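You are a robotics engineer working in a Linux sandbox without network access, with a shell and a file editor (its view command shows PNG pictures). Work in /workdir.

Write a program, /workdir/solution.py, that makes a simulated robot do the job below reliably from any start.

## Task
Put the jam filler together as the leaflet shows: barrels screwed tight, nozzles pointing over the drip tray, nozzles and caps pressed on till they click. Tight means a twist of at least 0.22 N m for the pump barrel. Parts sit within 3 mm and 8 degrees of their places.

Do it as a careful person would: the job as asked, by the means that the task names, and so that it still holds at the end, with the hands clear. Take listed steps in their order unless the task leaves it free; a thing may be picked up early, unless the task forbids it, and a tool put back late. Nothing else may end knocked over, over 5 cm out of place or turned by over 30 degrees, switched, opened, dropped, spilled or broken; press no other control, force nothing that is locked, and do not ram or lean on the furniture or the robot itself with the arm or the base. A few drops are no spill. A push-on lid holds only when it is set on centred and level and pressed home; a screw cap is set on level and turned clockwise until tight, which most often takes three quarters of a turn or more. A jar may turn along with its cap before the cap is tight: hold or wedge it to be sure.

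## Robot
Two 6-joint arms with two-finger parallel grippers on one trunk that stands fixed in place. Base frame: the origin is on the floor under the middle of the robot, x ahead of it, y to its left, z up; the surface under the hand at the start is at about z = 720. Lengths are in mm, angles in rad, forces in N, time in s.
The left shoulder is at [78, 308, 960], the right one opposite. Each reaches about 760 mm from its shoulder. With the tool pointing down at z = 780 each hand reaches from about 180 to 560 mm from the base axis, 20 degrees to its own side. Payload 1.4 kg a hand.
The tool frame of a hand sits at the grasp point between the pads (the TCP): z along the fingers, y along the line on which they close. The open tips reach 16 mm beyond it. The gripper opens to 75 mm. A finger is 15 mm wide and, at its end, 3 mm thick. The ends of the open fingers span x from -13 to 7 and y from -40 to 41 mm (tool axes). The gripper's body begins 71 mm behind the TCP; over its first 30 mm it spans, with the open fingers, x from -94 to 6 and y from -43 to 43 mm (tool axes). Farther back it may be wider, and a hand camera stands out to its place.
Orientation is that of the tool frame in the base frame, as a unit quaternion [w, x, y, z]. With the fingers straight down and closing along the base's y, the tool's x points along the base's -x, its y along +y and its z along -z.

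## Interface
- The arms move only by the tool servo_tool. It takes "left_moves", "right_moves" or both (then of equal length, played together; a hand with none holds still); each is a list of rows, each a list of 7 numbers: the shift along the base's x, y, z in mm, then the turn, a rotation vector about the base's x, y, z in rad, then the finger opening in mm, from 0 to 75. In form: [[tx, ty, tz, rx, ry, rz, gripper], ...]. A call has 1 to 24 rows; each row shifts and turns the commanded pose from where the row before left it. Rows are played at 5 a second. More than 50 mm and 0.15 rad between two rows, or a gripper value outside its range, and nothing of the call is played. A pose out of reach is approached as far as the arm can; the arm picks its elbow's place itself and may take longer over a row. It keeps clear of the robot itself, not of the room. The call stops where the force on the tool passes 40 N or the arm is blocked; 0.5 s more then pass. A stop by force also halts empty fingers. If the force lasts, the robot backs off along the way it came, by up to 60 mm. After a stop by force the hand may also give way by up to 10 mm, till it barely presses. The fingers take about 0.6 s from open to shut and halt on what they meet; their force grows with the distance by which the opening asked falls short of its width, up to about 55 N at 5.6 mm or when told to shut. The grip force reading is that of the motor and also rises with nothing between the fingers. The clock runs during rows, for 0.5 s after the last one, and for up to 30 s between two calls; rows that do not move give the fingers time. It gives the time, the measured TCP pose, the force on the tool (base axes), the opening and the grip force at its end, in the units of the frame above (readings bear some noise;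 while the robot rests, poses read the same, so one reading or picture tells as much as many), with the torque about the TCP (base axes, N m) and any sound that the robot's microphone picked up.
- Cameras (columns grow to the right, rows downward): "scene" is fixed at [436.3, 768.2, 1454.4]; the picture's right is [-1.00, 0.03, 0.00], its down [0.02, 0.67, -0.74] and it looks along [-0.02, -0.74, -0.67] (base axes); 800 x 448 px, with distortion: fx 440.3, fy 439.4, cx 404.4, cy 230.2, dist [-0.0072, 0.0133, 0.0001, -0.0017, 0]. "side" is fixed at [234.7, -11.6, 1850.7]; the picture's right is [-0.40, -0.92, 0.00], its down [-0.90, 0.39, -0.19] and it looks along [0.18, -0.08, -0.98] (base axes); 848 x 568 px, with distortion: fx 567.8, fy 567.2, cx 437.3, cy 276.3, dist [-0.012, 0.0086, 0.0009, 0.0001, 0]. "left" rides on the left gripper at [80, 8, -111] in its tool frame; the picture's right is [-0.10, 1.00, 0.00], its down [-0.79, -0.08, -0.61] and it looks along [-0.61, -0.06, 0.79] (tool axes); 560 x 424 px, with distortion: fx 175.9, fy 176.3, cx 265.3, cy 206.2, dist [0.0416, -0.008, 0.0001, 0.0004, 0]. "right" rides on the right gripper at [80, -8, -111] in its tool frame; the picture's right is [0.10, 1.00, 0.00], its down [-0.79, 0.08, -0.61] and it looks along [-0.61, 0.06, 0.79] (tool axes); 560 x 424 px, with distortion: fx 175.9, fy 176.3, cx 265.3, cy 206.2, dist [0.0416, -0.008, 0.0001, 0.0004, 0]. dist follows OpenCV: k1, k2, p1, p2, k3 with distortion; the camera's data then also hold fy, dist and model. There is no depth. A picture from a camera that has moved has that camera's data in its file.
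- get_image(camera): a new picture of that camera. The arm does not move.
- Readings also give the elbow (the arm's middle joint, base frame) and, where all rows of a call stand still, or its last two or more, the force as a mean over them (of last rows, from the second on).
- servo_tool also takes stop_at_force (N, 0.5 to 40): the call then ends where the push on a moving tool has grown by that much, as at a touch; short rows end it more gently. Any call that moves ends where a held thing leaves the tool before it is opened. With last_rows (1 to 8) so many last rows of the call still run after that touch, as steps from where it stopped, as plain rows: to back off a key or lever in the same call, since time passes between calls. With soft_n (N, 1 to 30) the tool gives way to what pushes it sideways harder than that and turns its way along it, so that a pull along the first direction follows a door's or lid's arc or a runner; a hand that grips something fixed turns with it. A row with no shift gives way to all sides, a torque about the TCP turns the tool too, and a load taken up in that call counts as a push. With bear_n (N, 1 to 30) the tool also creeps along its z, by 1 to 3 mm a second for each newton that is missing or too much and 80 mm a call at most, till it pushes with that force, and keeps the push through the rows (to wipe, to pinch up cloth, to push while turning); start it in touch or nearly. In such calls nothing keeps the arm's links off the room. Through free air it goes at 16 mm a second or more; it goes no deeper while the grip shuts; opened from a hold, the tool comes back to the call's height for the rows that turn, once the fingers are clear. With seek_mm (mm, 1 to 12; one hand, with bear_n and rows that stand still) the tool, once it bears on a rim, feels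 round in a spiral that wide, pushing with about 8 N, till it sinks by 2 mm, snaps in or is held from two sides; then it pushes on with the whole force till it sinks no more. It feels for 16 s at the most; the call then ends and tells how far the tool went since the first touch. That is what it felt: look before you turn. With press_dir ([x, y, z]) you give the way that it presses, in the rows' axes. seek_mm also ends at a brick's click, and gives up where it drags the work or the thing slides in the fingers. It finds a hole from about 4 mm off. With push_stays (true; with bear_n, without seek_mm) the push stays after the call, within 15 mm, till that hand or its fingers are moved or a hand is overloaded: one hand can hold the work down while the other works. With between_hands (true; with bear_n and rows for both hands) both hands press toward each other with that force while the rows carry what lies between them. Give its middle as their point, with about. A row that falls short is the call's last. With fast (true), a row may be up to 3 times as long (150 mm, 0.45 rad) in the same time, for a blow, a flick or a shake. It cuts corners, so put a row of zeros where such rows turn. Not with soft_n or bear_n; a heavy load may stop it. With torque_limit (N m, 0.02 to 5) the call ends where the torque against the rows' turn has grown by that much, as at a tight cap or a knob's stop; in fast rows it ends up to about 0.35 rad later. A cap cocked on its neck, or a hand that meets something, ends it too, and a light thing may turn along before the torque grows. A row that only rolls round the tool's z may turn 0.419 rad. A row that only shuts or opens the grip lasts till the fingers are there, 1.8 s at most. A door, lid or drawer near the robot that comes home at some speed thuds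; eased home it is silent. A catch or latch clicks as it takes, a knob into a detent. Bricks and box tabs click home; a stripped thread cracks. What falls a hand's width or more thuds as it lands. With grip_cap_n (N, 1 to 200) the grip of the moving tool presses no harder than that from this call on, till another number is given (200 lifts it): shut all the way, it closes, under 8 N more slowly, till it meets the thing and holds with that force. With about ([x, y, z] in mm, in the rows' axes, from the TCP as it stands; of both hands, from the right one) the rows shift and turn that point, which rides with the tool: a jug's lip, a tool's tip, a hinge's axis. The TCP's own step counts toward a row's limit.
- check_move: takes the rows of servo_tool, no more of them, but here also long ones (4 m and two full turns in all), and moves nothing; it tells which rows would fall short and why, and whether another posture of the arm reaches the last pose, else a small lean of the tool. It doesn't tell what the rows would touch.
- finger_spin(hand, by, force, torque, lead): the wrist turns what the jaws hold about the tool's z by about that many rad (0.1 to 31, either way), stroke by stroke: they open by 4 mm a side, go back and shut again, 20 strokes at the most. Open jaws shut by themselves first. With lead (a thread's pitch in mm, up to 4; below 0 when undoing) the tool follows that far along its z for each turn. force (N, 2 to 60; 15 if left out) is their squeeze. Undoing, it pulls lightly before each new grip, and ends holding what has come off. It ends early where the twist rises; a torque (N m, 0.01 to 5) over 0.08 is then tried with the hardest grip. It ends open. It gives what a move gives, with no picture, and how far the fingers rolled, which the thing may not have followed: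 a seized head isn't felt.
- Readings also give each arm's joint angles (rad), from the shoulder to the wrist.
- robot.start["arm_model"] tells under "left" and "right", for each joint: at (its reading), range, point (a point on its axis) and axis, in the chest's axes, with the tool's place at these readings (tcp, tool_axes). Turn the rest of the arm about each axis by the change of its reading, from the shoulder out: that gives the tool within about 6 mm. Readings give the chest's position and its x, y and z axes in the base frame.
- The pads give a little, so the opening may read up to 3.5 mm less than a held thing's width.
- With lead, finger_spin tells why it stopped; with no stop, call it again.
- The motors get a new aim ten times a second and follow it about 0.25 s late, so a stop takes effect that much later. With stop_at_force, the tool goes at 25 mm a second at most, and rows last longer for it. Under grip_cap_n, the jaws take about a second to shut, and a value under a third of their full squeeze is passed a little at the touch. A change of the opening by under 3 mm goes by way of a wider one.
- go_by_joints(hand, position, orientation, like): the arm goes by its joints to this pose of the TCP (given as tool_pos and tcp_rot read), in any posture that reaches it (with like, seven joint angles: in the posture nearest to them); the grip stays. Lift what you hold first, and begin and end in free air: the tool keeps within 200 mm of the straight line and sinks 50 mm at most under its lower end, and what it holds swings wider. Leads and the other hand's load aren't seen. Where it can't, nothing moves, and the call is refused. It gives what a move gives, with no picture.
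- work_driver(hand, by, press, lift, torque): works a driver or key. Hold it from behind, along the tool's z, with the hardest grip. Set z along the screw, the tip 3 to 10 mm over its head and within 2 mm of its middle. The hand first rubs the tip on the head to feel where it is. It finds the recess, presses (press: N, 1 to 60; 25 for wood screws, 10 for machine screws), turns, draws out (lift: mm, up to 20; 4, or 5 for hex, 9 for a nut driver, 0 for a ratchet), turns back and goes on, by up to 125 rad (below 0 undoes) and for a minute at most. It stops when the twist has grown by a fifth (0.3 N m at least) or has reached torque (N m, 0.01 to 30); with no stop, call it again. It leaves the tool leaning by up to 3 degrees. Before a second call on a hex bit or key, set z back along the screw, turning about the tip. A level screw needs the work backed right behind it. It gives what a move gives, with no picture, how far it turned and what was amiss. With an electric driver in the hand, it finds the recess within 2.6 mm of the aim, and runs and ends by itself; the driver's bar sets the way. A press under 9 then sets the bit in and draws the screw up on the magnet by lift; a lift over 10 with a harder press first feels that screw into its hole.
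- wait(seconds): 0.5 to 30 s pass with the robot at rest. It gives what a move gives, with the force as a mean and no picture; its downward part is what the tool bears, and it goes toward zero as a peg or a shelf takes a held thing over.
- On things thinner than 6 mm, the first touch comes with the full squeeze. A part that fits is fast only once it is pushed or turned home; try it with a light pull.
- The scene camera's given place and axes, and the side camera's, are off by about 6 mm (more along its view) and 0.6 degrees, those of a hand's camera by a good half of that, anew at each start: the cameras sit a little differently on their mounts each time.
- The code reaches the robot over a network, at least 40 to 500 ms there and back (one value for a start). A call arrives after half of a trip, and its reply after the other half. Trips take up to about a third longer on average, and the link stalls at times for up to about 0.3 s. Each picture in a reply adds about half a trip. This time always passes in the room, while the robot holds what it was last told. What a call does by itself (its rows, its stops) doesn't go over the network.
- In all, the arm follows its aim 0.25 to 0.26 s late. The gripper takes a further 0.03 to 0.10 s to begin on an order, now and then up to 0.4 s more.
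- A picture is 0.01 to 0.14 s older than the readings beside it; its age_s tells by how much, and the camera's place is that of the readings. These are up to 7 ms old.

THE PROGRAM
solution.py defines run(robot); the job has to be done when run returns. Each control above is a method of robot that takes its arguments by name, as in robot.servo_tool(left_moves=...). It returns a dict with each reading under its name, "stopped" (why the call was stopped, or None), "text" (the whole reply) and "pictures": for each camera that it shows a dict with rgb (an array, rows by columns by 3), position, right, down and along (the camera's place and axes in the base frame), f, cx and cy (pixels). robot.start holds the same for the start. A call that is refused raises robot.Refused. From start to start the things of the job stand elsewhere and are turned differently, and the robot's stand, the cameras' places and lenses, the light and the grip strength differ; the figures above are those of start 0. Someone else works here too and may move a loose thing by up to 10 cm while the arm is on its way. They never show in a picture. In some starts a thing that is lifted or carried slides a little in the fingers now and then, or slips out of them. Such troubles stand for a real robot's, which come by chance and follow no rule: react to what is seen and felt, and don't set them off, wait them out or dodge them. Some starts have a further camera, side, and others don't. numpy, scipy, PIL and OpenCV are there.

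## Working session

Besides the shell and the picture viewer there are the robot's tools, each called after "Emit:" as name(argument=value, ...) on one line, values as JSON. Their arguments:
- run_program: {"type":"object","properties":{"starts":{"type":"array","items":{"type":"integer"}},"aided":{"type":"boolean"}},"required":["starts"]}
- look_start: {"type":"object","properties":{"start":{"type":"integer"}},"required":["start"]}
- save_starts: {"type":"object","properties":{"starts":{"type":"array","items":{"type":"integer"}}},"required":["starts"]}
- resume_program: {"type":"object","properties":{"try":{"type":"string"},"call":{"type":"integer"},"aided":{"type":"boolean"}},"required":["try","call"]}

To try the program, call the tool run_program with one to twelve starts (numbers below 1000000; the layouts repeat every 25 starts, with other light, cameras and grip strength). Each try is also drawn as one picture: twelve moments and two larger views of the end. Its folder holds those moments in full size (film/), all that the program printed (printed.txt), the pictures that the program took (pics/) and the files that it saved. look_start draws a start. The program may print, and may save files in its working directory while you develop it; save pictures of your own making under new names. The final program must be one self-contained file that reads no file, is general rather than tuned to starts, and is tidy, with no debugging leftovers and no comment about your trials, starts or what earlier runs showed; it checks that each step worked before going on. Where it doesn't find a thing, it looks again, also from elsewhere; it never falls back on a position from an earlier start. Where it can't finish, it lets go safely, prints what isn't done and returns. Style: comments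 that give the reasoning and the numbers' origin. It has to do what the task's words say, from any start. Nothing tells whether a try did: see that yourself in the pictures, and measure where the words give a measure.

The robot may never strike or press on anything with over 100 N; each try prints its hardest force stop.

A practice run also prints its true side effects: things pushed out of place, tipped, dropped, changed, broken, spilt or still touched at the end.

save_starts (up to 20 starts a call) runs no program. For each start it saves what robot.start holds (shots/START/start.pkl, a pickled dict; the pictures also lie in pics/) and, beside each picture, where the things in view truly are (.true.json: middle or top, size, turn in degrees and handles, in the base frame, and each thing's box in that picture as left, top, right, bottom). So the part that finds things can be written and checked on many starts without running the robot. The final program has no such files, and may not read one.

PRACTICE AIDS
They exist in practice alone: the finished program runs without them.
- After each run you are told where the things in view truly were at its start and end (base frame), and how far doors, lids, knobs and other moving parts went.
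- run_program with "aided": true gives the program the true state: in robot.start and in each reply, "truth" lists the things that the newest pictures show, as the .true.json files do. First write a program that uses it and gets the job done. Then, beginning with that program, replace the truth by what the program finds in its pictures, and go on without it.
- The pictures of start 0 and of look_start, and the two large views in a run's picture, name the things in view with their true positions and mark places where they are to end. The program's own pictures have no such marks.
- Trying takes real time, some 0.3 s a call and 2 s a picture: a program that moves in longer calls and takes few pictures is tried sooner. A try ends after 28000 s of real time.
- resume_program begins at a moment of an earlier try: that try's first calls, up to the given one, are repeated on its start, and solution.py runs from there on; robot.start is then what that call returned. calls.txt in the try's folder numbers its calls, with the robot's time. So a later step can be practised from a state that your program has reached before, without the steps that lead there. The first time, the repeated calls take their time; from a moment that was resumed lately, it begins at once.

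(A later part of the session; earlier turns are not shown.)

Emit:
run_program(starts=[202,205,208,209,211,214,215,216,218,219,222,224], aided=true)

```text
start 202: the program ran to its end; ended at 1133 s after 727 calls; force stops 0; side effects: none; picture: runs/030_start202/film.png
truly, at the start (base frame, mm): drip tray middle [361.0, -215.0, 729.0], turned -90.0 degrees; pump valve middle [634.0, 246.0, 730.0], turned 67.0 degrees; seal ring middle [328.0, 100.0, 724.0], turned -172.0 degrees; piston middle [616.0, 294.0, 769.0], turned -93.0 degrees; pump valve middle [310.0, -8.0, 730.0], turned -178.0 degrees; seal ring middle [489.0, 323.0, 724.0], turned 113.0 degrees; piston middle [644.0, 148.0, 769.0], turned 90.0 degrees; push bar middle [351.0, -17.0, 732.0], turned -89.0 degrees; jam hopper middle [645.0, -249.0, 787.0], turned -101.0 degrees; follower plate middle [446.0, -203.0, 750.0], turned -95.0 degrees; hopper lid middle [353.0, 411.0, 736.0], turned -92.0 degrees; pump barrel middle [359.0, 230.0, 755.0], turned 88.0 degrees; piston cap middle [554.0, 191.0, 731.0], turned 10.0 degrees; filling nozzle middle [555.0, -175.0, 747.0], turned -101.0 degrees; pump barrel middle [447.0, 207.0, 755.0], turned -84.0 degrees; piston cap middle [296.0, -163.0, 731.0], turned -168.0 degrees
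truly, at the end (base frame, mm): drip tray middle [427.0, 0.0, 740.0], turned -90.0 degrees; pump valve middle [514.0, -60.0, 775.0], turned -16.0 degrees; seal ring middle [515.0, 60.0, 769.0], turned -165.0 degrees; piston middle [515.0, 59.0, 836.0], turned -108.0 degrees; pump valve middle [516.0, 60.0, 775.0], turned -172.0 degrees; seal ring middle [514.0, -60.0, 769.0], turned 75.0 degrees; piston middle [515.0, -61.0, 836.0], turned 67.0 degrees; push bar middle [514.0, 0.0, 874.0], turned -90.0 degrees; jam hopper middle [588.0, 0.0, 824.0], turned -87.0 degrees; follower plate middle [589.0, 2.0, 841.0], turned -87.0 degrees; hopper lid middle [587.0, 0.0, 891.0], turned -145.0 degrees; pump barrel middle [515.0, -60.0, 808.0], turned 51.0 degrees; piston cap middle [515.0, -61.0, 881.0], turned -12.0 degrees; filling nozzle middle [448.0, -22.0, 784.0], turned -90.0 degrees; pump barrel middle [515.0, 60.0, 808.0], turned -105.0 degrees; piston cap middle [515.0, 59.0, 881.0], turned -131.0 degrees

start 205: the program ran to its end; ended at 1017 s after 698 calls; force stops 0; side effects: none; picture: runs/030_start205/film.png
truly, at the start (base frame, mm): drip tray middle [309.0, -275.0, 729.0], turned -79.0 degrees; pump valve middle [311.0, -163.0, 730.0], turned -72.0 degrees; seal ring middle [404.0, 243.0, 724.0], turned -91.0 degrees; piston middle [492.0, 274.0, 769.0], turned -87.0 degrees; pump valve middle [365.0, 192.0, 730.0], turned 5.0 degrees; seal ring middle [306.0, 226.0, 724.0], turned -159.0 degrees; piston middle [544.0, 217.0, 769.0], turned 48.0 degrees; push bar middle [304.0, -52.0, 732.0], turned -88.0 degrees; jam hopper middle [580.0, -270.0, 787.0], turned -90.0 degrees; follower plate middle [407.0, -270.0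, 750.0], turned -90.0 degrees; hopper lid middle [377.0, 369.0, 736.0], turned 81.0 degrees; pump barrel middle [680.0, 242.0, 755.0], turned 180.0 degrees; piston cap middle [429.0, 148.0, 731.0], turned -133.0 degrees; filling nozzle middle [478.0, -215.0, 747.0], turned -90.0 degrees; pump barrel middle [530.0, 128.0, 755.0], turned -8.0 degrees; piston cap middle [377.0, 122.0, 731.0], turned 131.0 degrees
truly, at the end (base frame, mm): drip tray middle [376.0, -50.0, 740.0], turned -90.0 degrees; seal ring middle [464.0, -110.0, 769.0], turned -128.0 degrees; piston middle [466.0, -111.0, 836.0], turned -133.0 degrees; pump valve middle [465.0, -111.0, 775.0], turned -33.0 degrees; seal ring middle [465.0, 11.0, 769.0], turned -159.0 degrees; piston middle [466.0, 10.0, 836.0], turned 33.0 degrees; push bar middle [466.0, -50.0, 874.0], turned -90.0 degrees; jam hopper middle [537.0, -50.0, 824.0], turned -66.0 degrees; follower plate middle [538.0, -50.0, 841.0], turned -68.0 degrees; hopper lid middle [537.0, -50.0, 891.0], turned 28.0 degrees; pump barrel middle [465.0, -110.0, 808.0], turned 135.0 degrees; piston cap middle [466.0, -111.0, 881.0], turned -127.0 degrees; filling nozzle middle [398.0, -72.0, 784.0], turned -90.0 degrees; pump barrel middle [465.0, 10.0, 808.0], turned -36.0 degrees; piston cap middle [466.0, 10.0, 881.0], turned 108.0 degrees; filling nozzle middle [398.0, -28.0, 784.0], turned -89.0 degrees

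start 208: the program ran to its end; ended at 1340 s after 869 calls; force stops 0; side effects: none; picture: runs/030_start208/film.png
truly, at the start (base frame, mm): drip tray middle [396.0, -177.0, 729.0], turned -163.0 degrees; pump valve middle [390.0, 270.0, 730.0], turned 71.0 degrees; seal ring middle [370.0, 362.0, 724.0], turned 170.0 degrees; piston middle [560.0, 511.0, 769.0], turned -84.0 degrees; pump valve middle [343.0, 236.0, 730.0], turned -95.0 degrees; seal ring middle [498.0, 292.0, 724.0], turned -103.0 degrees; piston middle [740.0, 322.0, 769.0], turned 51.0 degrees; push bar middle [347.0, -13.0, 732.0], turned -77.0 degrees; jam hopper middle [630.0, -170.0, 787.0], turned -90.0 degrees; follower plate middle [418.0, -312.0, 750.0], turned 39.0 degrees; hopper lid middle [468.0, 392.0, 736.0], turned -101.0 degrees; pump barrel middle [496.0, 216.0, 755.0], turned -102.0 degrees; piston cap middle [607.0, 354.0, 731.0], turned 14.0 degrees; filling nozzle middle [528.0, -115.0, 747.0], turned -90.0 degrees; pump barrel middle [609.0, 284.0, 755.0], turned -2.0 degrees; piston cap middle [412.0, -90.0, 731.0], turned 143.0 degrees
truly, at the end (base frame, mm): drip tray middle [426.0, 51.0, 740.0], turned -89.0 degrees; pump valve middle [514.0, -10.0, 775.0], turned 41.0 degrees; seal ring middle [514.0, 111.0, 769.0], turned 117.0 degrees; piston middle [515.0, -10.0, 836.0], turned -134.0 degrees; pump valve middle [514.0, 110.0, 775.0], turned -102.0 degrees; seal ring middle [515.0, -10.0, 769.0], turned 165.0 degrees; piston middle [515.0, 109.0, 836.0], turned 42.0 degrees; push bar middle [515.0, 50.0, 874.0], turned -89.0 degrees; jam hopper middle [589.0, 50.0, 824.0], turned -67.0 degrees; follower plate middle [588.0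, 49.0, 841.0], turned 62.0 degrees; hopper lid middle [589.0, 51.0, 891.0], turned -137.0 degrees; pump barrel middle [515.0, 110.0, 808.0], turned -123.0 degrees; piston cap middle [515.0, -10.0, 881.0], turned -22.0 degrees; filling nozzle middle [448.0, 28.0, 784.0], turned -89.0 degrees; pump barrel middle [515.0, -10.0, 808.0], turned -46.0 degrees; piston cap middle [515.0, 109.0, 881.0], turned 173.0 degrees
tray: the tray slipped out of the fingers
valve: the valve slipped out of the fingers
piston: the piston slipped out of the fingers
piston: the piston isn't where it was

start 209: the program ran to its end; ended at 1143 s after 755 calls; force stops 0; side effects: none; picture: runs/030_start209/film.png
truly, at the start (base frame, mm): drip tray middle [380.0, -310.0, 729.0], turned -30.0 degrees; pump valve middle [293.0, 374.0, 730.0], turned -30.0 degrees; seal ring middle [369.0, 374.0, 724.0], turned -29.0 degrees; piston middle [642.0, 126.0, 769.0], turned -123.0 degrees; pump valve middle [258.0, -12.0, 730.0], turned 130.0 degrees; seal ring middle [425.0, 244.0, 724.0], turned 46.0 degrees; piston middle [283.0, 439.0, 769.0], turned -37.0 degrees; push bar middle [305.0, 13.0, 732.0], turned -88.0 degrees; jam hopper middle [604.0, -178.0, 787.0], turned -87.0 degrees; follower plate middle [386.0, -127.0, 750.0], turned -105.0 degrees; hopper lid middle [501.0, 480.0, 736.0], turned -77.0 degrees; pump barrel middle [331.0, 240.0, 755.0], turned 2.0 degrees; piston cap middle [287.0, 147.0, 731.0], turned 22.0 degrees; filling nozzle middle [500.0, -127.0, 747.0], turned -87.0 degrees; pump barrel middle [522.0, 332.0, 755.0], turned -131.0 degrees; piston cap middle [296.0, -172.0, 731.0], turned -135.0 degrees
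truly, at the end (base frame, mm): drip tray middle [376.0, 49.0, 740.0], turned 90.0 degrees; pump valve middle [465.0, -9.0, 775.0], turned -23.0 degrees; seal ring middle [466.0, 110.0, 769.0], turned -67.0 degrees; piston middle [465.0, -10.0, 836.0], turned -143.0 degrees; pump valve middle [466.0, 111.0, 775.0], turned 168.0 degrees; seal ring middle [465.0, -9.0, 769.0], turned 15.0 degrees; piston middle [465.0, 111.0, 836.0], turned -141.0 degrees; push bar middle [466.0, 51.0, 874.0], turned -90.0 degrees; jam hopper middle [538.0, 51.0, 824.0], turned -59.0 degrees; follower plate middle [540.0, 50.0, 841.0], turned -83.0 degrees; hopper lid middle [537.0, 52.0, 891.0], turned -122.0 degrees; pump barrel middle [465.0, -10.0, 808.0], turned -35.0 degrees; piston cap middle [465.0, 111.0, 881.0], turned 45.0 degrees; filling nozzle middle [398.0, 28.0, 784.0], turned -90.0 degrees; pump barrel middle [465.0, 110.0, 808.0], turned 125.0 degrees; piston cap middle [465.0, -10.0, 881.0], turned -150.0 degrees
bar: the bar isn't where it was
bar: the bar slipped out of the fingers

start 211: the program ran to its end; ended at 1330 s after 757 calls; force stops 0; side effects: none; picture: runs/030_start211/film.png
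truly, at the start (base frame, mm): drip tray middle [307.0, -239.0, 729.0], turned -70.0 degrees; pump valve middle [260.0, 28.0, 730.0], turned 13.0 degrees; seal ring middle [544.0, 326.0, 724.0], turned -7.0 degrees; piston middle [640.0, -31.0, 769.0], turned -137.0 degrees; pump valve middle [299.0, 355.0, 730.0], turned 164.0 degrees; seal ring middle [446.0, 153.0, 724.0], turned -167.0 degrees; piston middle [465.0, 260.0, 769.0], turned -155.0 degrees; push bar middle [302.0, 0.0, 732.0], turned -90.0 degrees; jam hopper middle [597.0, -248.0, 787.0], turned -98.0 degrees; follower plate middle [407.0, -220.0, 750.0], turned -90.0 degrees; hopper lid middle [457.0, 439.0, 736.0], turned -155.0 degrees; pump barrel middle [598.0, 209.0, 755.0], turned -33.0 degrees; piston cap middle [309.0, 193.0, 731.0], turned 175.0 degrees; filling nozzle middle [504.0, -180.0, 747.0], turned -98.0 degrees; pump barrel middle [397.0, 251.0, 755.0], turned 77.0 degrees; piston cap middle [344.0, -362.0, 731.0], turned 131.0 degrees
truly, at the end (base frame, mm): drip tray middle [377.0, 1.0, 740.0], turned -90.0 degrees; seal ring middle [464.0, 60.0, 769.0], turned -45.0 degrees; piston middle [464.0, -60.0, 836.0], turned -135.0 degrees; pump valve middle [465.0, 61.0, 775.0], turned 102.0 degrees; seal ring middle [465.0, -61.0, 769.0], turned 170.0 degrees; piston middle [465.0, 59.0, 836.0], turned 168.0 degrees; push bar middle [465.0, 0.0, 874.0], turned -91.0 degrees; jam hopper middle [537.0, 0.0, 824.0], turned -85.0 degrees; follower plate middle [537.0, 1.0, 841.0], turned -75.0 degrees; hopper lid middle [536.0, 0.0, 891.0], turned 145.0 degrees; pump barrel middle [465.0, -60.0, 808.0], turned -76.0 degrees; piston cap middle [465.0, 59.0, 881.0], turned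 149.0 degrees; filling nozzle middle [398.0, -22.0, 784.0], turned -90.0 degrees; pump barrel middle [465.0, 60.0, 808.0], turned -11.0 degrees; piston cap middle [464.0, -60.0, 881.0], turned -160.0 degrees; filling nozzle middle [398.0, 22.0, 784.0], turned -89.0 degrees

start 214: the program ran to its end; ended at 1057 s after 747 calls; force stops 0; side effects: none; picture: runs/030_start214/film.png
truly, at the start (base frame, mm): drip tray middle [449.0, -236.0, 729.0], turned -15.0 degrees; pump valve middle [458.0, 354.0, 730.0], turned -165.0 degrees; seal ring middle [310.0, 482.0, 724.0], turned 24.0 degrees; piston middle [635.0, 133.0, 769.0], turned -94.0 degrees; pump valve middle [296.0, 240.0, 730.0], turned -79.0 degrees; seal ring middle [402.0, 362.0, 724.0], turned -96.0 degrees; piston middle [637.0, 260.0, 769.0], turned -62.0 degrees; push bar middle [298.0, 121.0, 732.0], turned -77.0 degrees; jam hopper middle [601.0, -81.0, 787.0], turned -83.0 degrees; follower plate middle [371.0, -77.0, 750.0], turned -85.0 degrees; hopper lid middle [550.0, 604.0, 736.0], turned 176.0 degrees; pump barrel middle [349.0, 295.0, 755.0], turned 179.0 degrees; piston cap middle [457.0, 494.0, 731.0], turned -14.0 degrees; filling nozzle middle [493.0, -39.0, 747.0], turned -83.0 degrees; pump barrel middle [587.0, 452.0, 755.0], turned 136.0 degrees; piston cap middle [357.0, 6.0, 731.0], turned -171.0 degrees
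truly, at the end (base frame, mm): drip tray middle [377.0, 149.0, 740.0], turned -90.0 degrees; pump valve middle [464.0, 210.0, 775.0], turned 174.0 degrees; seal ring middle [465.0, 209.0, 769.0], turned -22.0 degrees; piston middle [464.0, 90.0, 836.0], turned -104.0 degrees; pump valve middle [466.0, 89.0, 775.0], turned -72.0 degrees; seal ring middle [465.0, 89.0, 769.0], turned -164.0 degrees; piston middle [465.0, 210.0, 836.0], turned -76.0 degrees; push bar middle [465.0, 149.0, 874.0], turned 90.0 degrees; jam hopper middle [538.0, 150.0, 824.0], turned -65.0 degrees; follower plate middle [539.0, 150.0, 841.0], turned -48.0 degrees; hopper lid middle [539.0, 150.0, 891.0], turned 130.0 degrees; pump barrel middle [465.0, 210.0, 808.0], turned 126.0 degrees; piston cap middle [464.0, 90.0, 881.0], turned -66.0 degrees; filling nozzle middle [398.0, 172.0, 784.0], turned -91.0 degrees; pump barrel middle [465.0, 90.0, 808.0], turned 84.0 degrees; piston cap middle [465.0, 210.0, 881.0], turned -133.0 degrees

start 215: the program ran to its end; ended at 1183 s after 771 calls; force stops 1, the hardest at 40 N; side effects: none; picture: runs/030_start215/film.png
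truly, at the start (base frame, mm): drip tray middle [331.0, -120.0, 729.0], turned -64.0 degrees; pump valve middle [641.0, 201.0, 730.0], turned -88.0 degrees; seal ring middle [343.0, 471.0, 724.0], turned -50.0 degrees; piston middle [512.0, 256.0, 769.0], turned 70.0 degrees; pump valve middle [306.0, 335.0, 730.0], turned -73.0 degrees; seal ring middle [393.0, 245.0, 724.0], turned -159.0 degrees; piston middle [592.0, 358.0, 769.0], turned -120.0 degrees; push bar middle [272.0, 158.0, 732.0], turned 78.0 degrees; jam hopper middle [580.0, -120.0, 787.0], turned -90.0 degrees; follower plate middle [495.0, -310.0, 750.0], turned 73.0 degrees; hopper lid middle [458.0, 529.0, 736.0], turned 23.0 degrees; pump barrel middle [392.0, 325.0, 755.0], turned 92.0 degrees; piston cap middle [514.0, 435.0, 731.0], turned -111.0 degrees; filling nozzle middle [478.0, -65.0, 747.0], turned -90.0 degrees; pump barrel middle [483.0, 342.0, 755.0], turned -102.0 degrees; piston cap middle [310.0, -20.0, 731.0], turned 87.0 degrees
truly, at the end (base frame, mm): drip tray middle [377.0, 101.0, 740.0], turned -90.0 degrees; pump valve middle [374.0, -213.0, 730.0], turned -136.0 degrees; seal ring middle [343.0, 471.0, 724.0], turned -50.0 degrees; piston middle [512.0, 256.0, 769.0], turned 70.0 degrees; pump valve middle [411.0, 413.0, 730.0], turned -131.0 degrees; seal ring middle [393.0, 245.0, 724.0], turned -159.0 degrees; piston middle [592.0, 358.0, 769.0], turned -120.0 degrees; push bar middle [272.0, 158.0, 732.0], turned 78.0 degrees; jam hopper middle [580.0, -120.0, 787.0], turned -90.0 degrees; follower plate middle [495.0, -310.0, 750.0], turned 73.0 degrees; hopper lid middle [458.0, 529.0, 736.0], turned 23.0 degrees; pump barrel middle [392.0, 325.0, 755.0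], turned 92.0 degrees; piston cap middle [514.0, 435.0, 731.0], turned -111.0 degrees; filling nozzle middle [398.0, 78.0, 784.0], turned -90.0 degrees; pump barrel middle [483.0, 342.0, 755.0], turned -102.0 degrees; piston cap middle [310.0, -20.0, 731.0], turned 87.0 degrees
tray: the hopper isn't where it was
nozzle: the cap isn't where it was
valve: there is no way to get the valve to its place
valve: the valve isn't where it was
valve: the cap isn't where it was
valve: the valve slipped out of the fingers
valve: the cap isn't where it was
valve: there is no way to get the valve to its place
valve: there is no way to get the valve to its place
valve: there is no way to get the valve to its place
Not done: valve, valve, ring, ring, barrel, barrel, piston, piston, bar, cap, cap, hopper, follower, lid

start 216: the program ran to its end; ended at 1049 s after 714 calls; force stops 0; side effects: none; picture: runs/030_start216/film.png
truly, at the start (base frame, mm): drip tray middle [320.0, -268.0, 729.0], turned 118.0 degrees; pump valve middle [313.0, 363.0, 730.0], turned 146.0 degrees; seal ring middle [492.0, 236.0, 724.0], turned 121.0 degrees; piston middle [510.0, 313.0, 769.0], turned -106.0 degrees; pump valve middle [273.0, 240.0, 730.0], turned -102.0 degrees; seal ring middle [389.0, 287.0, 724.0], turned -98.0 degrees; piston middle [324.0, 297.0, 769.0], turned -34.0 degrees; push bar middle [284.0, 49.0, 732.0], turned -82.0 degrees; jam hopper middle [600.0, -165.0, 787.0], turned -84.0 degrees; follower plate middle [353.0, -136.0, 750.0], turned 36.0 degrees; hopper lid middle [410.0, 393.0, 736.0], turned -90.0 degrees; pump barrel middle [415.0, 489.0, 755.0], turned 56.0 degrees; piston cap middle [353.0, 214.0, 731.0], turned -69.0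 degrees; filling nozzle middle [493.0, -122.0, 747.0], turned -84.0 degrees; pump barrel middle [619.0, 285.0, 755.0], turned 122.0 degrees; piston cap middle [407.0, -342.0, 731.0], turned 12.0 degrees
truly, at the end (base frame, mm): drip tray middle [376.0, 51.0, 740.0], turned 90.0 degrees; pump valve middle [465.0, 109.0, 775.0], turned 114.0 degrees; seal ring middle [465.0, -10.0, 769.0], turned 91.0 degrees; piston middle [465.0, -10.0, 836.0], turned -135.0 degrees; pump valve middle [465.0, -10.0, 775.0], turned -88.0 degrees; seal ring middle [465.0, 110.0, 769.0], turned -120.0 degrees; piston middle [465.0, 109.0, 836.0], turned -72.0 degrees; push bar middle [466.0, 50.0, 874.0], turned -90.0 degrees; jam hopper middle [538.0, 51.0, 824.0], turned -68.0 degrees; follower plate middle [540.0, 50.0, 841.0], turned 60.0 degrees; hopper lid middle [538.0, 50.0, 891.0], turned -134.0 degrees; pump barrel middle [465.0, 110.0, 808.0], turned -2.0 degrees; piston cap middle [465.0, 109.0, 881.0], turned -84.0 degrees; filling nozzle middle [399.0, 31.0, 785.0], turned -96.0 degrees; pump barrel middle [465.0, -10.0, 808.0], turned 77.0 degrees; piston cap middle [465.0, -10.0, 881.0], turned 57.0 degrees

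start 218: the program ran to its end; ended at 1174 s after 809 calls; force stops 0; side effects: none; picture: runs/030_start218/film.png
truly, at the start (base frame, mm): drip tray middle [287.0, -248.0, 729.0], turned -90.0 degrees; pump valve middle [417.0, 145.0, 730.0], turned 179.0 degrees; seal ring middle [290.0, 242.0, 724.0], turned -76.0 degrees; piston middle [635.0, -8.0, 769.0], turned 133.0 degrees; pump valve middle [366.0, 294.0, 730.0], turned 83.0 degrees; seal ring middle [684.0, 227.0, 724.0], turned 168.0 degrees; piston middle [571.0, 404.0, 769.0], turned -123.0 degrees; push bar middle [294.0, 8.0, 732.0], turned -91.0 degrees; jam hopper middle [592.0, -256.0, 787.0], turned -100.0 degrees; follower plate middle [406.0, -214.0, 750.0], turned -86.0 degrees; hopper lid middle [438.0, 394.0, 736.0], turned 109.0 degrees; pump barrel middle [489.0, 188.0, 755.0], turned -9.0 degrees; piston cap middle [608.0, 157.0, 731.0], turned 144.0 degrees; filling nozzle middle [502.0, -184.0, 747.0], turned -100.0 degrees; pump barrel middle [407.0, 221.0, 755.0], turned 157.0 degrees; piston cap middle [299.0, -124.0, 731.0], turned -21.0 degrees
truly, at the end (base frame, mm): drip tray middle [377.0, 1.0, 740.0], turned -90.0 degrees; pump valve middle [465.0, 61.0, 775.0], turned 171.0 degrees; seal ring middle [465.0, 60.0, 769.0], turned -47.0 degrees; piston middle [465.0, -60.0, 836.0], turned 135.0 degrees; pump valve middle [464.0, -59.0, 775.0], turned 37.0 degrees; seal ring middle [465.0, -59.0, 769.0], turned 152.0 degrees; piston middle [465.0, 60.0, 836.0], turned 178.0 degrees; push bar middle [465.0, 0.0, 874.0], turned -89.0 degrees; jam hopper middle [539.0, 0.0, 824.0], turned -66.0 degrees; follower plate middle [540.0, 2.0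, 841.0], turned -72.0 degrees; hopper lid middle [539.0, 1.0, 891.0], turned 64.0 degrees; pump barrel middle [465.0, 60.0, 808.0], turned -82.0 degrees; piston cap middle [465.0, -60.0, 881.0], turned 114.0 degrees; filling nozzle middle [398.0, -22.0, 784.0], turned -90.0 degrees; pump barrel middle [465.0, -60.0, 808.0], turned 104.0 degrees; piston cap middle [465.0, 60.0, 881.0], turned 9.0 degrees

start 219: the program ran to its end; ended at 1181 s after 767 calls; force stops 0; side effects: none; picture: runs/030_start219/film.png
truly, at the start (base frame, mm): drip tray middle [473.0, -378.0, 729.0], turned 20.0 degrees; pump valve middle [373.0, -147.0, 730.0], turned 78.0 degrees; seal ring middle [331.0, 155.0, 724.0], turned 106.0 degrees; piston middle [595.0, 230.0, 769.0], turned 6.0 degrees; pump valve middle [625.0, 60.0, 730.0], turned 26.0 degrees; seal ring middle [418.0, 187.0, 724.0], turned -85.0 degrees; piston middle [292.0, 257.0, 769.0], turned -63.0 degrees; push bar middle [284.0, -54.0, 732.0], turned 111.0 degrees; jam hopper middle [594.0, -208.0, 787.0], turned -91.0 degrees; follower plate middle [336.0, -236.0, 750.0], turned -70.0 degrees; hopper lid middle [543.0, 431.0, 736.0], turned -16.0 degrees; pump barrel middle [515.0, 208.0, 755.0], turned 40.0 degrees; piston cap middle [416.0, 432.0, 731.0], turned 109.0 degrees; filling nozzle middle [494.0, -151.0, 747.0], turned -91.0 degrees; pump barrel middle [396.0, 311.0, 755.0], turned 3.0 degrees; piston cap middle [343.0, -321.0, 731.0], turned 36.0 degrees
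truly, at the end (base frame, mm): drip tray middle [375.0, 1.0, 740.0], turned 90.0 degrees; pump valve middle [465.0, 59.0, 775.0], turned 99.0 degrees; seal ring middle [464.0, 60.0, 769.0], turned 105.0 degrees; piston middle [465.0, -60.0, 836.0], turned -33.0 degrees; pump valve middle [466.0, -60.0, 775.0], turned 12.0 degrees; seal ring middle [464.0, -60.0, 769.0], turned -116.0 degrees; piston middle [465.0, 60.0, 836.0], turned -34.0 degrees; push bar middle [466.0, 0.0, 874.0], turned 90.0 degrees; jam hopper middle [537.0, 0.0, 824.0], turned -65.0 degrees; follower plate middle [539.0, -1.0, 841.0], turned -71.0 degrees; hopper lid middle [538.0, -1.0, 891.0], turned -60.0 degrees; pump barrel middle [465.0, -60.0, 808.0], turned -4.0 degrees; piston cap middle [465.0, 60.0, 881.0], turned 55.0 degrees; filling nozzle middle [398.0, -22.0, 784.0], turned -90.0 degrees; pump barrel middle [465.0, 60.0, 808.0], turned -49.0 degrees; piston cap middle [465.0, -60.0, 881.0], turned 65.0 degrees
ring: the ring isn't where it was

start 222: the program ran to its end; ended at 1507 s after 1084 calls; force stops 0; side effects: none; picture: runs/030_start222/film.png
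truly, at the start (base frame, mm): drip tray middle [407.0, -192.0, 729.0], turned -101.0 degrees; pump valve middle [515.0, 332.0, 730.0], turned -92.0 degrees; seal ring middle [451.0, 359.0, 724.0], turned -74.0 degrees; piston middle [732.0, 210.0, 769.0], turned -175.0 degrees; pump valve middle [451.0, 432.0, 730.0], turned -35.0 degrees; seal ring middle [370.0, 258.0, 724.0], turned -127.0 degrees; piston middle [564.0, 256.0, 769.0], turned -67.0 degrees; push bar middle [376.0, 70.0, 732.0], turned 96.0 degrees; jam hopper middle [679.0, -160.0, 787.0], turned -95.0 degrees; follower plate middle [511.0, -313.0, 750.0], turned 74.0 degrees; hopper lid middle [612.0, 421.0, 736.0], turned 22.0 degrees; pump barrel middle [648.0, 262.0, 755.0], turned -55.0 degrees; piston cap middle [440.0, 246.0, 731.0], turned -81.0 degrees; filling nozzle middle [583.0, -97.0, 747.0], turned -95.0 degrees; pump barrel middle [745.0, 378.0, 755.0], turned -131.0 degrees; piston cap middle [385.0, -80.0, 731.0], turned -2.0 degrees
truly, at the end (base frame, mm): drip tray middle [475.0, 50.0, 740.0], turned -90.0 degrees; pump valve middle [565.0, -9.0, 775.0], turned -144.0 degrees; seal ring middle [565.0, -9.0, 769.0], turned -111.0 degrees; piston middle [566.0, -10.0, 836.0], turned 154.0 degrees; pump valve middle [564.0, 111.0, 775.0], turned -80.0 degrees; seal ring middle [566.0, 110.0, 769.0], turned -142.0 degrees; piston middle [566.0, 110.0, 836.0], turned -60.0 degrees; push bar middle [565.0, 51.0, 874.0], turned 90.0 degrees; jam hopper middle [638.0, 50.0, 824.0], turned -50.0 degrees; follower plate middle [638.0, 47.0, 841.0], turned 105.0 degrees; hopper lid middle [639.0, 50.0, 891.0], turned -15.0 degrees; pump barrel middle [565.0, 110.0, 808.0],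 turned -85.0 degrees; piston cap middle [566.0, 110.0, 881.0], turned -97.0 degrees; filling nozzle middle [498.0, 28.0, 784.0], turned -89.0 degrees; pump barrel middle [565.0, -10.0, 808.0], turned -173.0 degrees; piston cap middle [566.0, -10.0, 881.0], turned 13.0 degrees
valve: the valve slipped out of the fingers
valve: the valve wasn't gripped as meant
barrel: the barrel slipped out of the fingers
barrel: the barrel isn't where it was
barrel: the barrel isn't where it was
hopper: the hopper doesn't go in

start 224: the program ran to its end; ended at 1259 s after 722 calls; force stops 0; side effects: none; picture: runs/030_start224/film.png
truly, at the start (base frame, mm): drip tray middle [295.0, -247.0, 729.0], turned -90.0 degrees; pump valve middle [649.0, 190.0, 730.0], turned -173.0 degrees; seal ring middle [501.0, 412.0, 724.0], turned 24.0 degrees; piston middle [371.0, 199.0, 769.0], turned -76.0 degrees; pump valve middle [424.0, 177.0, 730.0], turned 101.0 degrees; seal ring middle [297.0, 221.0, 724.0], turned -156.0 degrees; piston middle [625.0, 97.0, 769.0], turned 81.0 degrees; push bar middle [298.0, 18.0, 732.0], turned -87.0 degrees; jam hopper middle [602.0, -245.0, 787.0], turned -96.0 degrees; follower plate middle [398.0, -252.0, 750.0], turned -85.0 degrees; hopper lid middle [352.0, 403.0, 736.0], turned -21.0 degrees; pump barrel middle [561.0, 270.0, 755.0], turned 41.0 degrees; piston cap middle [474.0, 264.0, 731.0], turned 28.0 degrees; filling nozzle middle [507.0, -179.0, 747.0], turned -96.0 degrees; pump barrel middle [518.0, 196.0, 755.0], turned -93.0 degrees; piston cap middle [268.0, -145.0, 731.0], turned 171.0 degrees
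truly, at the end (base frame, mm): drip tray middle [377.0, 1.0, 740.0], turned -90.0 degrees; pump valve middle [466.0, -60.0, 775.0], turned 127.0 degrees; seal ring middle [464.0, 61.0, 769.0], turned 3.0 degrees; piston middle [464.0, 60.0, 836.0], turned -91.0 degrees; pump valve middle [465.0, 61.0, 775.0], turned 78.0 degrees; seal ring middle [464.0, -60.0, 769.0], turned 174.0 degrees; piston middle [466.0, -60.0, 836.0], turned 59.0 degrees; push bar middle [466.0, 0.0, 874.0], turned -89.0 degrees; jam hopper middle [538.0, 0.0, 824.0], turned -67.0 degrees; follower plate middle [539.0, 1.0, 841.0], turned -63.0 degrees; hopper lid middle [538.0, 1.0, 891.0], turned -73.0 degrees; pump barrel middle [465.0, -60.0, 808.0], turned -2.0 degrees; piston cap middle [464.0, 60.0, 881.0], turned -1.0 degrees; filling nozzle middle [398.0, -22.0, 784.0], turned -89.0 degrees; pump barrel middle [465.0, 60.0, 808.0], turned -122.0 degrees; piston cap middle [466.0, -60.0, 881.0], turned 126.0 degrees
```

```bash
cd /workdir; grep -v '^[0-9]*      \.\|    home\|   find\|vantage\|mount\|trace \|by hand\|aimed\|pushed\|rested\|lowered\|stroke' runs/030_start215/log.txt | cut -c1-185 | sed -n 1,100p
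```

```text
0 == cp 0
25 ### 0 tray left tilt 0 cost 1.7 at [ 327.7 -123.9  719.6] lean 0 
29    gone? left hopper 20/0.20 0.25 d[3.6 3.3] z8 tilt0
29 TROUBLE the hopper isn't where it was [([331.0, -120.0, 729.0], [720.0, 738.0], 0)]
43 ### 0 tray right tilt 5 cost 1.9 at [ 327.6 -124.   719.5] lean 0 
56   brought t113 off[-3.8  0.8] z36.7 lean[0.5 0.2] yaw0.9 part 30/0.90 filler 0.78/124 L0 F[-0.6, -0.3, 0.6] w2.0  | d[4.2 4.3] z36 tilt0
72   left 43/0.81 t131 off[0.5 0.5] z10.8 lean[ 0.3 -0.2] yaw-0.3 part 43/0.89 filler 0.79/201 L0   | d[4.7 3.8] z11 tilt0
72 == cp 1
72 ### 1 nozzle left tilt 30 cost 0.8 at [500.4 -68.1 729.3] lean 1 
78    gone? left cap 22/0.00 0.02 
78 TROUBLE the cap isn't where it was [([478.0, -65.0, 747.0], [730.0, 764.0], 0)]
92    weak cap 47/0.01 
92    suspects cap [[351.0, 77.0, 764.0], [458.0, 157.0, 784.0], [508.0, 431.0, 730.0], [383.0, 133.0, 750.0], [537.0, 105.0, 770.0]]
96    close cap fallen 0.22 standing []
103    close cap fallen 0.64 standing []
103    enter cap 53/0.60 lean 22 [459.2 156.1 788.7] 
103 ### 1 nozzle right tilt 30 cost 0.9 at [ 500.8 -177.8  729.2] lean 1 
115    out of rack [ 0.3  0.1 -1.4] 0.78/89 [-0.7 -0.1 -0.7  0.1 -0.6 -0.5]
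118   brought t226 off[-3.  -0.4] z79.4 lean[0.4 0.6] yaw0.8 part 37/0.84 filler 0.84/182 L0 F[-2.2, -3.7, -0.6] w19.6  | 
133   pressed 14 t246 off[-0.2  0.5] z45.3 lean[-0.2 -0.2] yaw-0.2 part 36/0.83 filler 0.86/170 L0 F[-3.8, -5.4, 16.3] w19.6 snap | 
138   left 44/0.81 t251 off[ 0.1 -0.3] z46.3 lean[ 0.  -0.4] yaw-0.1 part 44/0.88 filler 0.86/222 L0   | 
138 == cp 2
138 ### 2 nozzle left tilt 30 cost 0.8 at [500.  -67.8 729.1] lean 1 
153    out of rack [ 0.5 -1.2 -1.5] 0.96/42 [-0.9  0.1 -2.  -0.1  0.7  0.1]
155   brought t279 off[-1.5  0.9] z83.8 lean[ 0.1 -0.2] yaw0.8 part 36/0.85 filler 0.84/211 L0 F[-1.0, 0.4, 1.1] w19.4  | d[4.4 2.6] z83 tilt1
168   pressed 14 t296 off[1.1 0.1] z45.2 lean[0.1 0.2] yaw0.0 part 36/0.81 filler 0.81/194 L0 F[-5.0, 3.4, 13.5] w19.4 snap | d[2.8 2.9] z46 tilt1
173   left 44/0.86 t300 off[ 0.2 -0.1] z46.0 lean[ 0.2 -0.1] yaw-0.2 part 44/0.93 filler 0.86/254 L0   | d[3.8 3.2] z46 tilt1
173 == cp 3
173 ### 3 valve left tilt 0 cost 4.1 at [300.8 331.4 721.2] lean 0 STOP [300.  360.  719.7] lean 0
189    stop stopped in row 3 (left hand): the force on the tool changed by as much as was asked; the c
191   put down t329 off[-72.2 264. ] z0.1 lean[0.6 0.2] part 16/1.00 filler 0.73/52 L0 F[1.5, 0.9, 9.3] w12.2  | d[4.6 3.4] z0 tilt3
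195 ### 3 valve left tilt -5 cost 4.3 at [297.8 360.9 720. ] lean 0 STOP [300.  360.  719.7] lean 0
209    stop stopped in row 3 (left hand): the force on the tool changed by as much as was asked; the c
211   put down t355 off[-72.2 262.2] z-0.2 lean[0.5 0.1] part 18/0.90 filler 0.71/54 L0 F[3.0, 1.7, 9.4] w12.3  | d[4.4 3.4] z0 tilt2
215 ### 3 valve left tilt 5 cost 4.6 at [298.2 358.2 720. ] lean 0 STOP [300.  360.  719.7] lean 0
231   put down t382 off[-72.5 264.6] z-1.1 lean[ 0.4 -0.3] part 16/1.00 filler 0.94/16 L0 F[1.2, 1.9, 12.1] w12.3  | d[4.4 1.8] z0 tilt1
235 ### 3 valve left tilt -10 cost 5.0 at [299.  359.5 720. ] lean 0 STOP [300.  360.  719.7] lean 0
252   put down t410 off[-71.5 261.6] z0.1 lean[0.3 0.2] part 18/1.00 filler 0.73/57 L0 F[2.0, 0.5, 1.5] w12.1  | d[4.6 3.5] z0 tilt1
256 TROUBLE there is no way to get the valve to its place [([641.0, 201.0, 730.0], [720.0, 740.0], 0), ([303.0, 362.0, 730.0], [720.0, 740.0], 0)]
267 ### 3 valve left tilt 10 cost 5.4 at [298.5 358.4 720.2] lean 0 STOP [300.  360.  719.7] lean 0
284   put down t454 off[-71.6 264.3] z0.1 lean[ 0.4 -0.3] part 17/1.00 filler 0.82/5 L0 F[-0.5, 0.2, 7.4] w12.4  | d[5.1 2. ] z0 tilt3
287 ### 3 valve left tilt 15 cost 5.8 at [299.2 360.8 720. ] lean 0 STOP [300.  360.  719.7] lean 0
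295    stop stopped in row 1 (left hand): the force on the tool passed its limit at 40 N (the readings
302    stop stopped in row 3 (left hand): the force on the tool changed by as much as was asked; the c
304   put down t480 off[-72.6 262.8] z-0.9 lean[ 1.  -0.2] part 18/1.00 filler 0.00/1 L0 F[-4.2, 1.5, 19.8] w12.1  | d[5.1 2.5] z0 tilt1
308   LOW valve part 25/0.00 filler 0.00/1 L0 refined 0.10 [15. 24.] 
308 TROUBLE the valve isn't where it was [([641.0, 201.0, 730.0], [720.0, 740.0], 0), ([306.0, 362.0, 776.0], [763.0, 789.0], 11)]
319    weak cap 48/0.42 
319    valve 0.0 0.0
319    enter valve 4/0.00 lean 0 [460.2 157.5 774.7] 
319    valve 0.0 0.0
319    enter valve 21/0.00 lean 0 [460.5  37.2 775. ] 
319    suspects valve []
334    weak cap 77/0.40 
334    valve 0.0 0.0
334    enter valve 4/0.00 lean 0 [460.3 157.5 774.7] 
334    valve 0.0 0.0
334    enter valve 35/0.00 lean 0 [460.7  37.3 775.1] 
334    suspects valve []
334 ### 3 valve left tilt 25 cost 6.3 at [635.6 199.4 718.9] lean 0 STOP [ 390.  -150.   719.7] lean 0
337    heard thud
354   put down t562 off[  18.8 -248.6] z2.8 lean[-0.4  0.2] part 17/1.00 filler 0.00/0 L0 F[1.8, -2.3, 3.8] w11.8  | d[4.8 4.4] z0 tilt1
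357 ### 3 valve right tilt 0 cost 4.0 at [ 391.2 -151.6  720.1] lean 0 STOP [ 390.  -210.   719.7] lean 0
362    gone? right cap 13/0.22 0.19 
362 TROUBLE the cap isn't where it was [([396.0, -147.0, 730.0], [720.0, 740.0], 0), ([394.0, 399.0, 730.0], [720.0, 740.0], 0)]
373    weak cap 30/0.34 
373    valve 0.0 0.0
373    enter valve 1/0.00 lean 0 [460.1 157.6 774.7] 
373    valve 0.0 0.0
373    enter valve 20/0.00 lean 0 [460.4  37.5 774.7] 
373    suspects valve []
389    weak cap 78/0.40 
389    valve 0.0 0.0
389    enter valve 4/0.00 lean 0 [460.1 157.6 774.6] 
389    valve 0.0 0.0
389    enter valve 37/0.00 lean 0 [460.1  37.2 773.8] 
389    suspects valve [[388.0, 396.0, 732.0], [382.0, 395.0, 755.0]]
395    close valve fallen 0.67 standing [0.66]
395    enter valve 64/0.72 lean 0 [389.  395.9 730.3] d[5.  3.1] z0 tilt0
395 ### 3 valve right tilt -5 cost 4.3 at [ 392.3 -149.9  720.5] lean 0 STOP [ 390.  -210.   719.7] lean 0
413   put down t672 off[  15.4 -307.6] z0.6 lean[ 0.4 -0.1] part 18/0.85 filler 0.77/181 L0 F[3.3, 2.0, 3.9] w12.1  | d[3.4 3.3] z0 tilt2
416 ### 3 valve right tilt 5 cost 4.6 at [ 387.4 -209.7  720. ] lean 0 STOP [ 330.  -210.   719.7] lean 0
428 TROUBLE the valve slipped out of the fingers [([298.0, -219.0, 730.0], [720.0, 740.0], 0), ([394.0, 399.0, 730.0], [720.0, 740.0], 0)]
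429    stop stopped in row 1 (right hand): the held thing left the tool; the commanded pose is now the
441    weak cap 29/0.27 
441    valve 0.0 0.0
441    enter valve 20/0.00 lean 0 [460.3 157.9 776.3] 
441    valve 0.0 0.0
441    enter valve 20/0.00 lean 0 [460.5  37.6 774.8] 
441    suspects valve [[294.0, -223.0, 732.0]]
445    close valve fallen 0.65 standing [0.64]
445    enter valve 63/0.71 lean 0 [ 294.6 -221.8  730.3] d[3.4 2.8] z0 tilt0
445    suspects cap [[462.0, 157.0, 785.0], [356.0, 77.0, 763.0], [381.0, 63.0, 750.0], [381.0, 132.0, 747.0], [485.0, 677.0, 735.0]]
451    close cap fallen 0.56 standing []
451    enter cap 50/0.60 lean 51 [459.3 159.  789. ] 
451 ### 3 valve right tilt -10 cost 5.0 at [ 294.5 -221.8  720.2] lean 0 STOP [ 360.  -270.   719.7] lean 0
470   put down t766 off[ -12.8 -367.5] z-0.7 lean[ 0.1 -0. ] part 16/1.00 filler 0.81/100 L0 F[-0.3, -0.9, 4.7] w12.1  | d[3.7 2.3] z0 tilt1
474 ### 3 valve right tilt 10 cost 5.3 at [ 358.3 -269.2  720. ] lean 0 STOP [ 360.  -270.   719.7] lean 0
476    gone? right cap 14/0.17 0.17 
476 TROUBLE the cap isn't where it was [([362.0, -266.0, 730.0], [720.0, 740.0], 0), ([394.0, 399.0, 730.0], [720.0, 740.0], 0)]
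```

View /workdir/runs/030_start215/film.png

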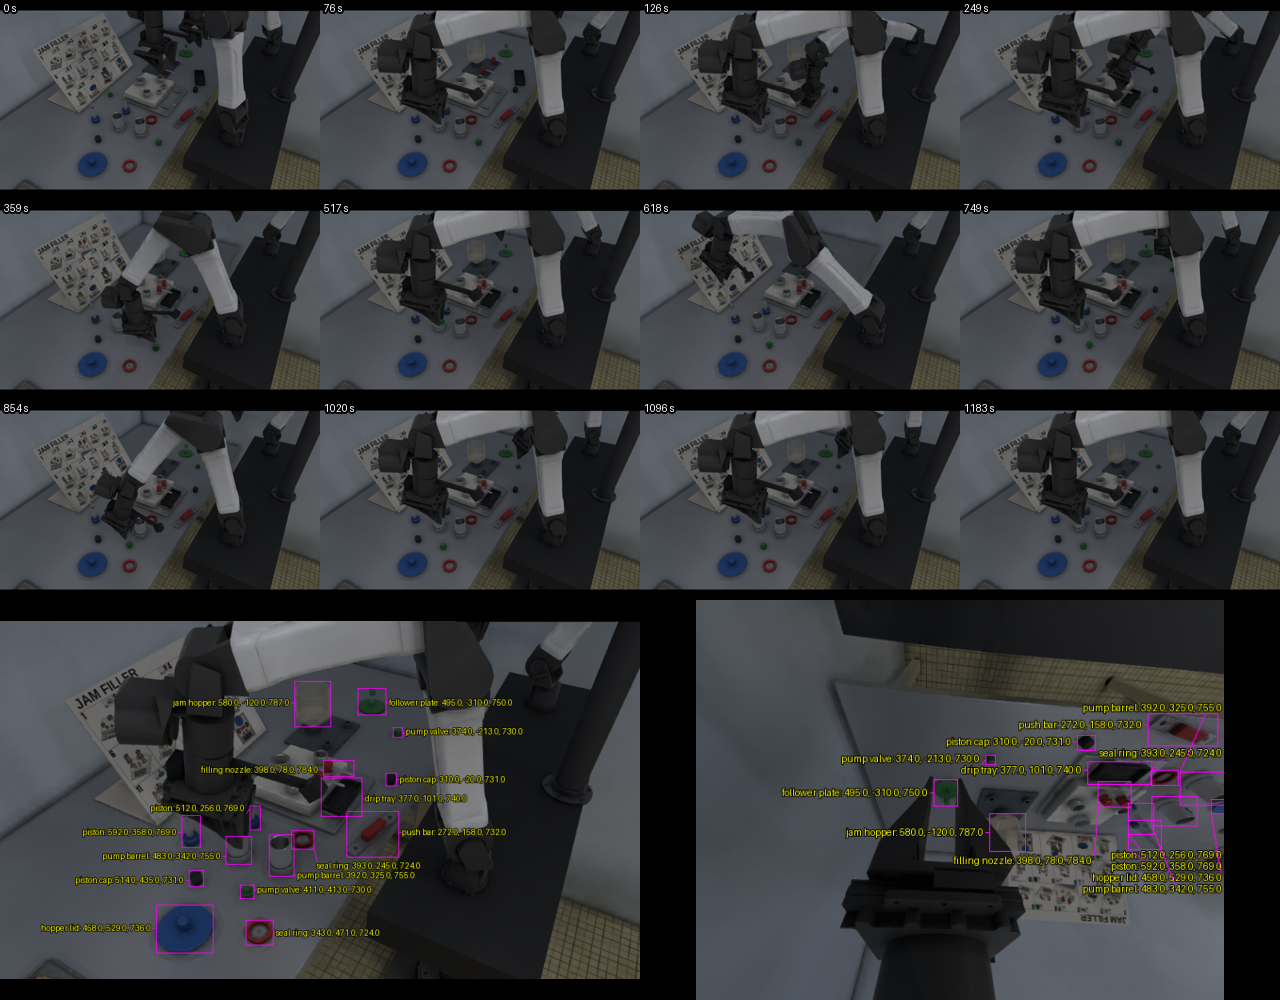

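```bash
cd /workdir; grep "find cap" runs/030_start215/log.txt | cut -c1-100; awk '$1>=287 && $1<=308' runs/030_start215/log.txt | cut -c1-170; echo; for f in runs/0{23,24,30}_*/log.txt; do grep "###" $f | grep -v screw | awk -v f=$f '/STOP/{n++; s=s" "$3$4"/"$5} !/STOP/{if(n)printf "%s%s; ",substr(f,6,12),s; n=0;s=""}'; done; echo; grep -h "find cap" runs/030*/log.txt | awk '{print $4, ($0~/tilt/?"real":"PHANTOM")}' | sort | tr '\n' ';'; sed -n 62,118p src/m4_find.py
```

```text
25    find cap 0.76 [307.  -22.5] d[3.  2.5] z0 tilt0
25    find cap 0.44 [ 359.5 -157.5] 
287 ### 3 valve left tilt 15 cost 5.8 at [299.2 360.8 720. ] lean 0 STOP [300.  360.  719.7] lean 0
292      . [[1.5, 1.3, -0.3]] 
292     home 1 [[1.5, 1.3, -0.3]] [ 1.2  1.  -0.2] q3 2.55
294      . [[-1.1, 0.3, 0.0]] 
294     home 1 [[-1.1, 0.3, 0.0]] [ 0.3  1.2 -0.2] q3 2.57
295    stop stopped in row 1 (left hand): the force on the tool passed its limit at 40 N (the readings
301      . [[2.3, -0.2, -1.3]] 
301     home 1 [[2.3, -0.2, -1.3]] [ 1.7 -0.2 -1.1] q3 2.54
302    stop stopped in row 3 (left hand): the force on the tool changed by as much as was asked; the c
304   put down t480 off[-72.6 262.8] z-0.9 lean[ 1.  -0.2] part 18/1.00 filler 0.00/1 L0 F[-4.2, 1.5, 19.8] w12.1  | d[5.1 2.5] z0 tilt1
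308   LOW valve part 25/0.00 filler 0.00/1 L0 refined 0.10 [15. 24.] 
308 TROUBLE the valve isn't where it was [([641.0, 201.0, 730.0], [720.0, 740.0], 0), ([306.0, 362.0, 776.0], [763.0, 789.0], 11)]

030_start208 10piston/left; 
0.44 PHANTOM;0.66 real;0.70 real;0.70 real;0.70 real;0.71 real;0.72 real;0.74 real;0.74 real;0.75 real;0.76 real;0.76 real;0.76 real;0.77 real;0.77 real;0.78 real;0.78 real;0.78 real;0.78 real;0.78 real;0.78 real;0.79 real;0.79 real;0.80 real;            slope, normal = view.slopes(paint, uv), e.normal[pick].astype(np.float32)
            across = -(slope[..., 0] * normal[:, 0] + slope[..., 1] * normal[:, 1])
            along = np.abs(slope[..., 0] * normal[:, 1] - slope[..., 1] * normal[:, 0])
            clear = np.clip((np.abs(across) if paint == STEEL else across) - along, 0, None)
            worth, shown = STEEL_WORTH if paint == STEEL else 1, (0.3 + 0.7 * seen) @ e.weight[pick] * stride
            got += worth * (clear / (clear + 0.03)) @ e.weight[pick] * stride
            due += worth * shown
            length += shown
    return got / (due + 1e-9) * length / (length + 6)


def colour_votes(world, views, paint, points, against=0.1, backdrop=()):
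    """For each point, how much the views that can see it agree that it has this paint, with so many votes against.
    A view has no vote where one of the backdrop's things lies behind the point."""
    got, due = np.zeros(len(points)), np.full(len(points), against)
    for view in views:
        eye, (uv, seen) = view.pose[:3, 3], view.project(points)
        amount = view.colour(paint, uv)
        seen[seen] = ~world.hidden(eye, points[seen], world.things + view.robot)
        seen[seen] = ~world.hidden(eye, eye + 5 * (points[seen] - eye), backdrop)
        got += amount * seen
        due += seen
    return got / due


def by_colour(world, views, kind, area, count):
    """Places in the area where the kind's spots have their colour, and its surroundings have not."""
    shape = SHAPES[kind]
    pad = norm(shape.spots[:, :2]).max() + 20
    places = grid(np.arange(area[0] - pad, area[1] + pad, GRID), np.arange(area[2] - pad, area[3] + pad, GRID),
                  TABLE + shape.spots[0, 2])
    votes = np.vstack([colour_votes(world, views, shape.paint, rows.reshape(-1, 3)).reshape(rows.shape[:2])
                       for rows in np.array_split(places, 1 + places.size // 100000)]).astype(np.float32)
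    half = int(pad / GRID)
    cells = grid(*[np.arange(-half, half + 1) * GRID] * 2)
    yaws = np.arange(1 if kind in ROUND else 48 if kind in ("rack", "nozzle") else 24) * np.pi / 24
    best, which = np.full(votes.shape, -1, np.float32), np.zeros(votes.shape)
    for yaw in yaws:
        gap = norm(cells[:, :, None, :2] - apply(turn(2, yaw), shape.spots)[:, :2]).min(2)
        inside, outside = gap < GRID, (gap > 15) & (gap < 19)
        score = cv2.filter2D(votes, -1, inside / inside.sum() - 0.7 * outside / outside.sum())
        which[score > best], best = yaw, np.maximum(score, best)
    peaks = np.argwhere((best == cv2.dilate(best, np.ones((9, 9)))) & (best > 0.35))
    peaks = sorted(map(tuple, peaks), key=lambda p: -best[p])
    return [(on_table(*places[p][:2], which[p]), best[p]) for p in peaks
            if area[0] <= places[p][0] <= area[1] and area[2] <= places[p][1] <= area[3]][:count]


def by_edges(world, views, kind, area, count, attitudes=(np.eye(4),)):
    """Places in the area where the kind's outline shows. The outline is drawn anew for each 100 mm tile."""
    found = []
    tile = grid(*[np.arange(-16, 17) * GRID] * 2)
    for x in np.arange(area[0] + 48, area[1] + 48, 33 * GRID):
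        for y in np.arange(area[2] + 48, area[3] + 48, 33 * GRID):
            near = sorted(views, key=lambda v: norm(v.pose[:3, 3] - (x, y, TABLE)) / v.focal[0]
                          + 9 * ~v.project(np.array([x, y, TABLE]))[1])[:4]
            for pose in on_table(x, y) @ attitudes:
```

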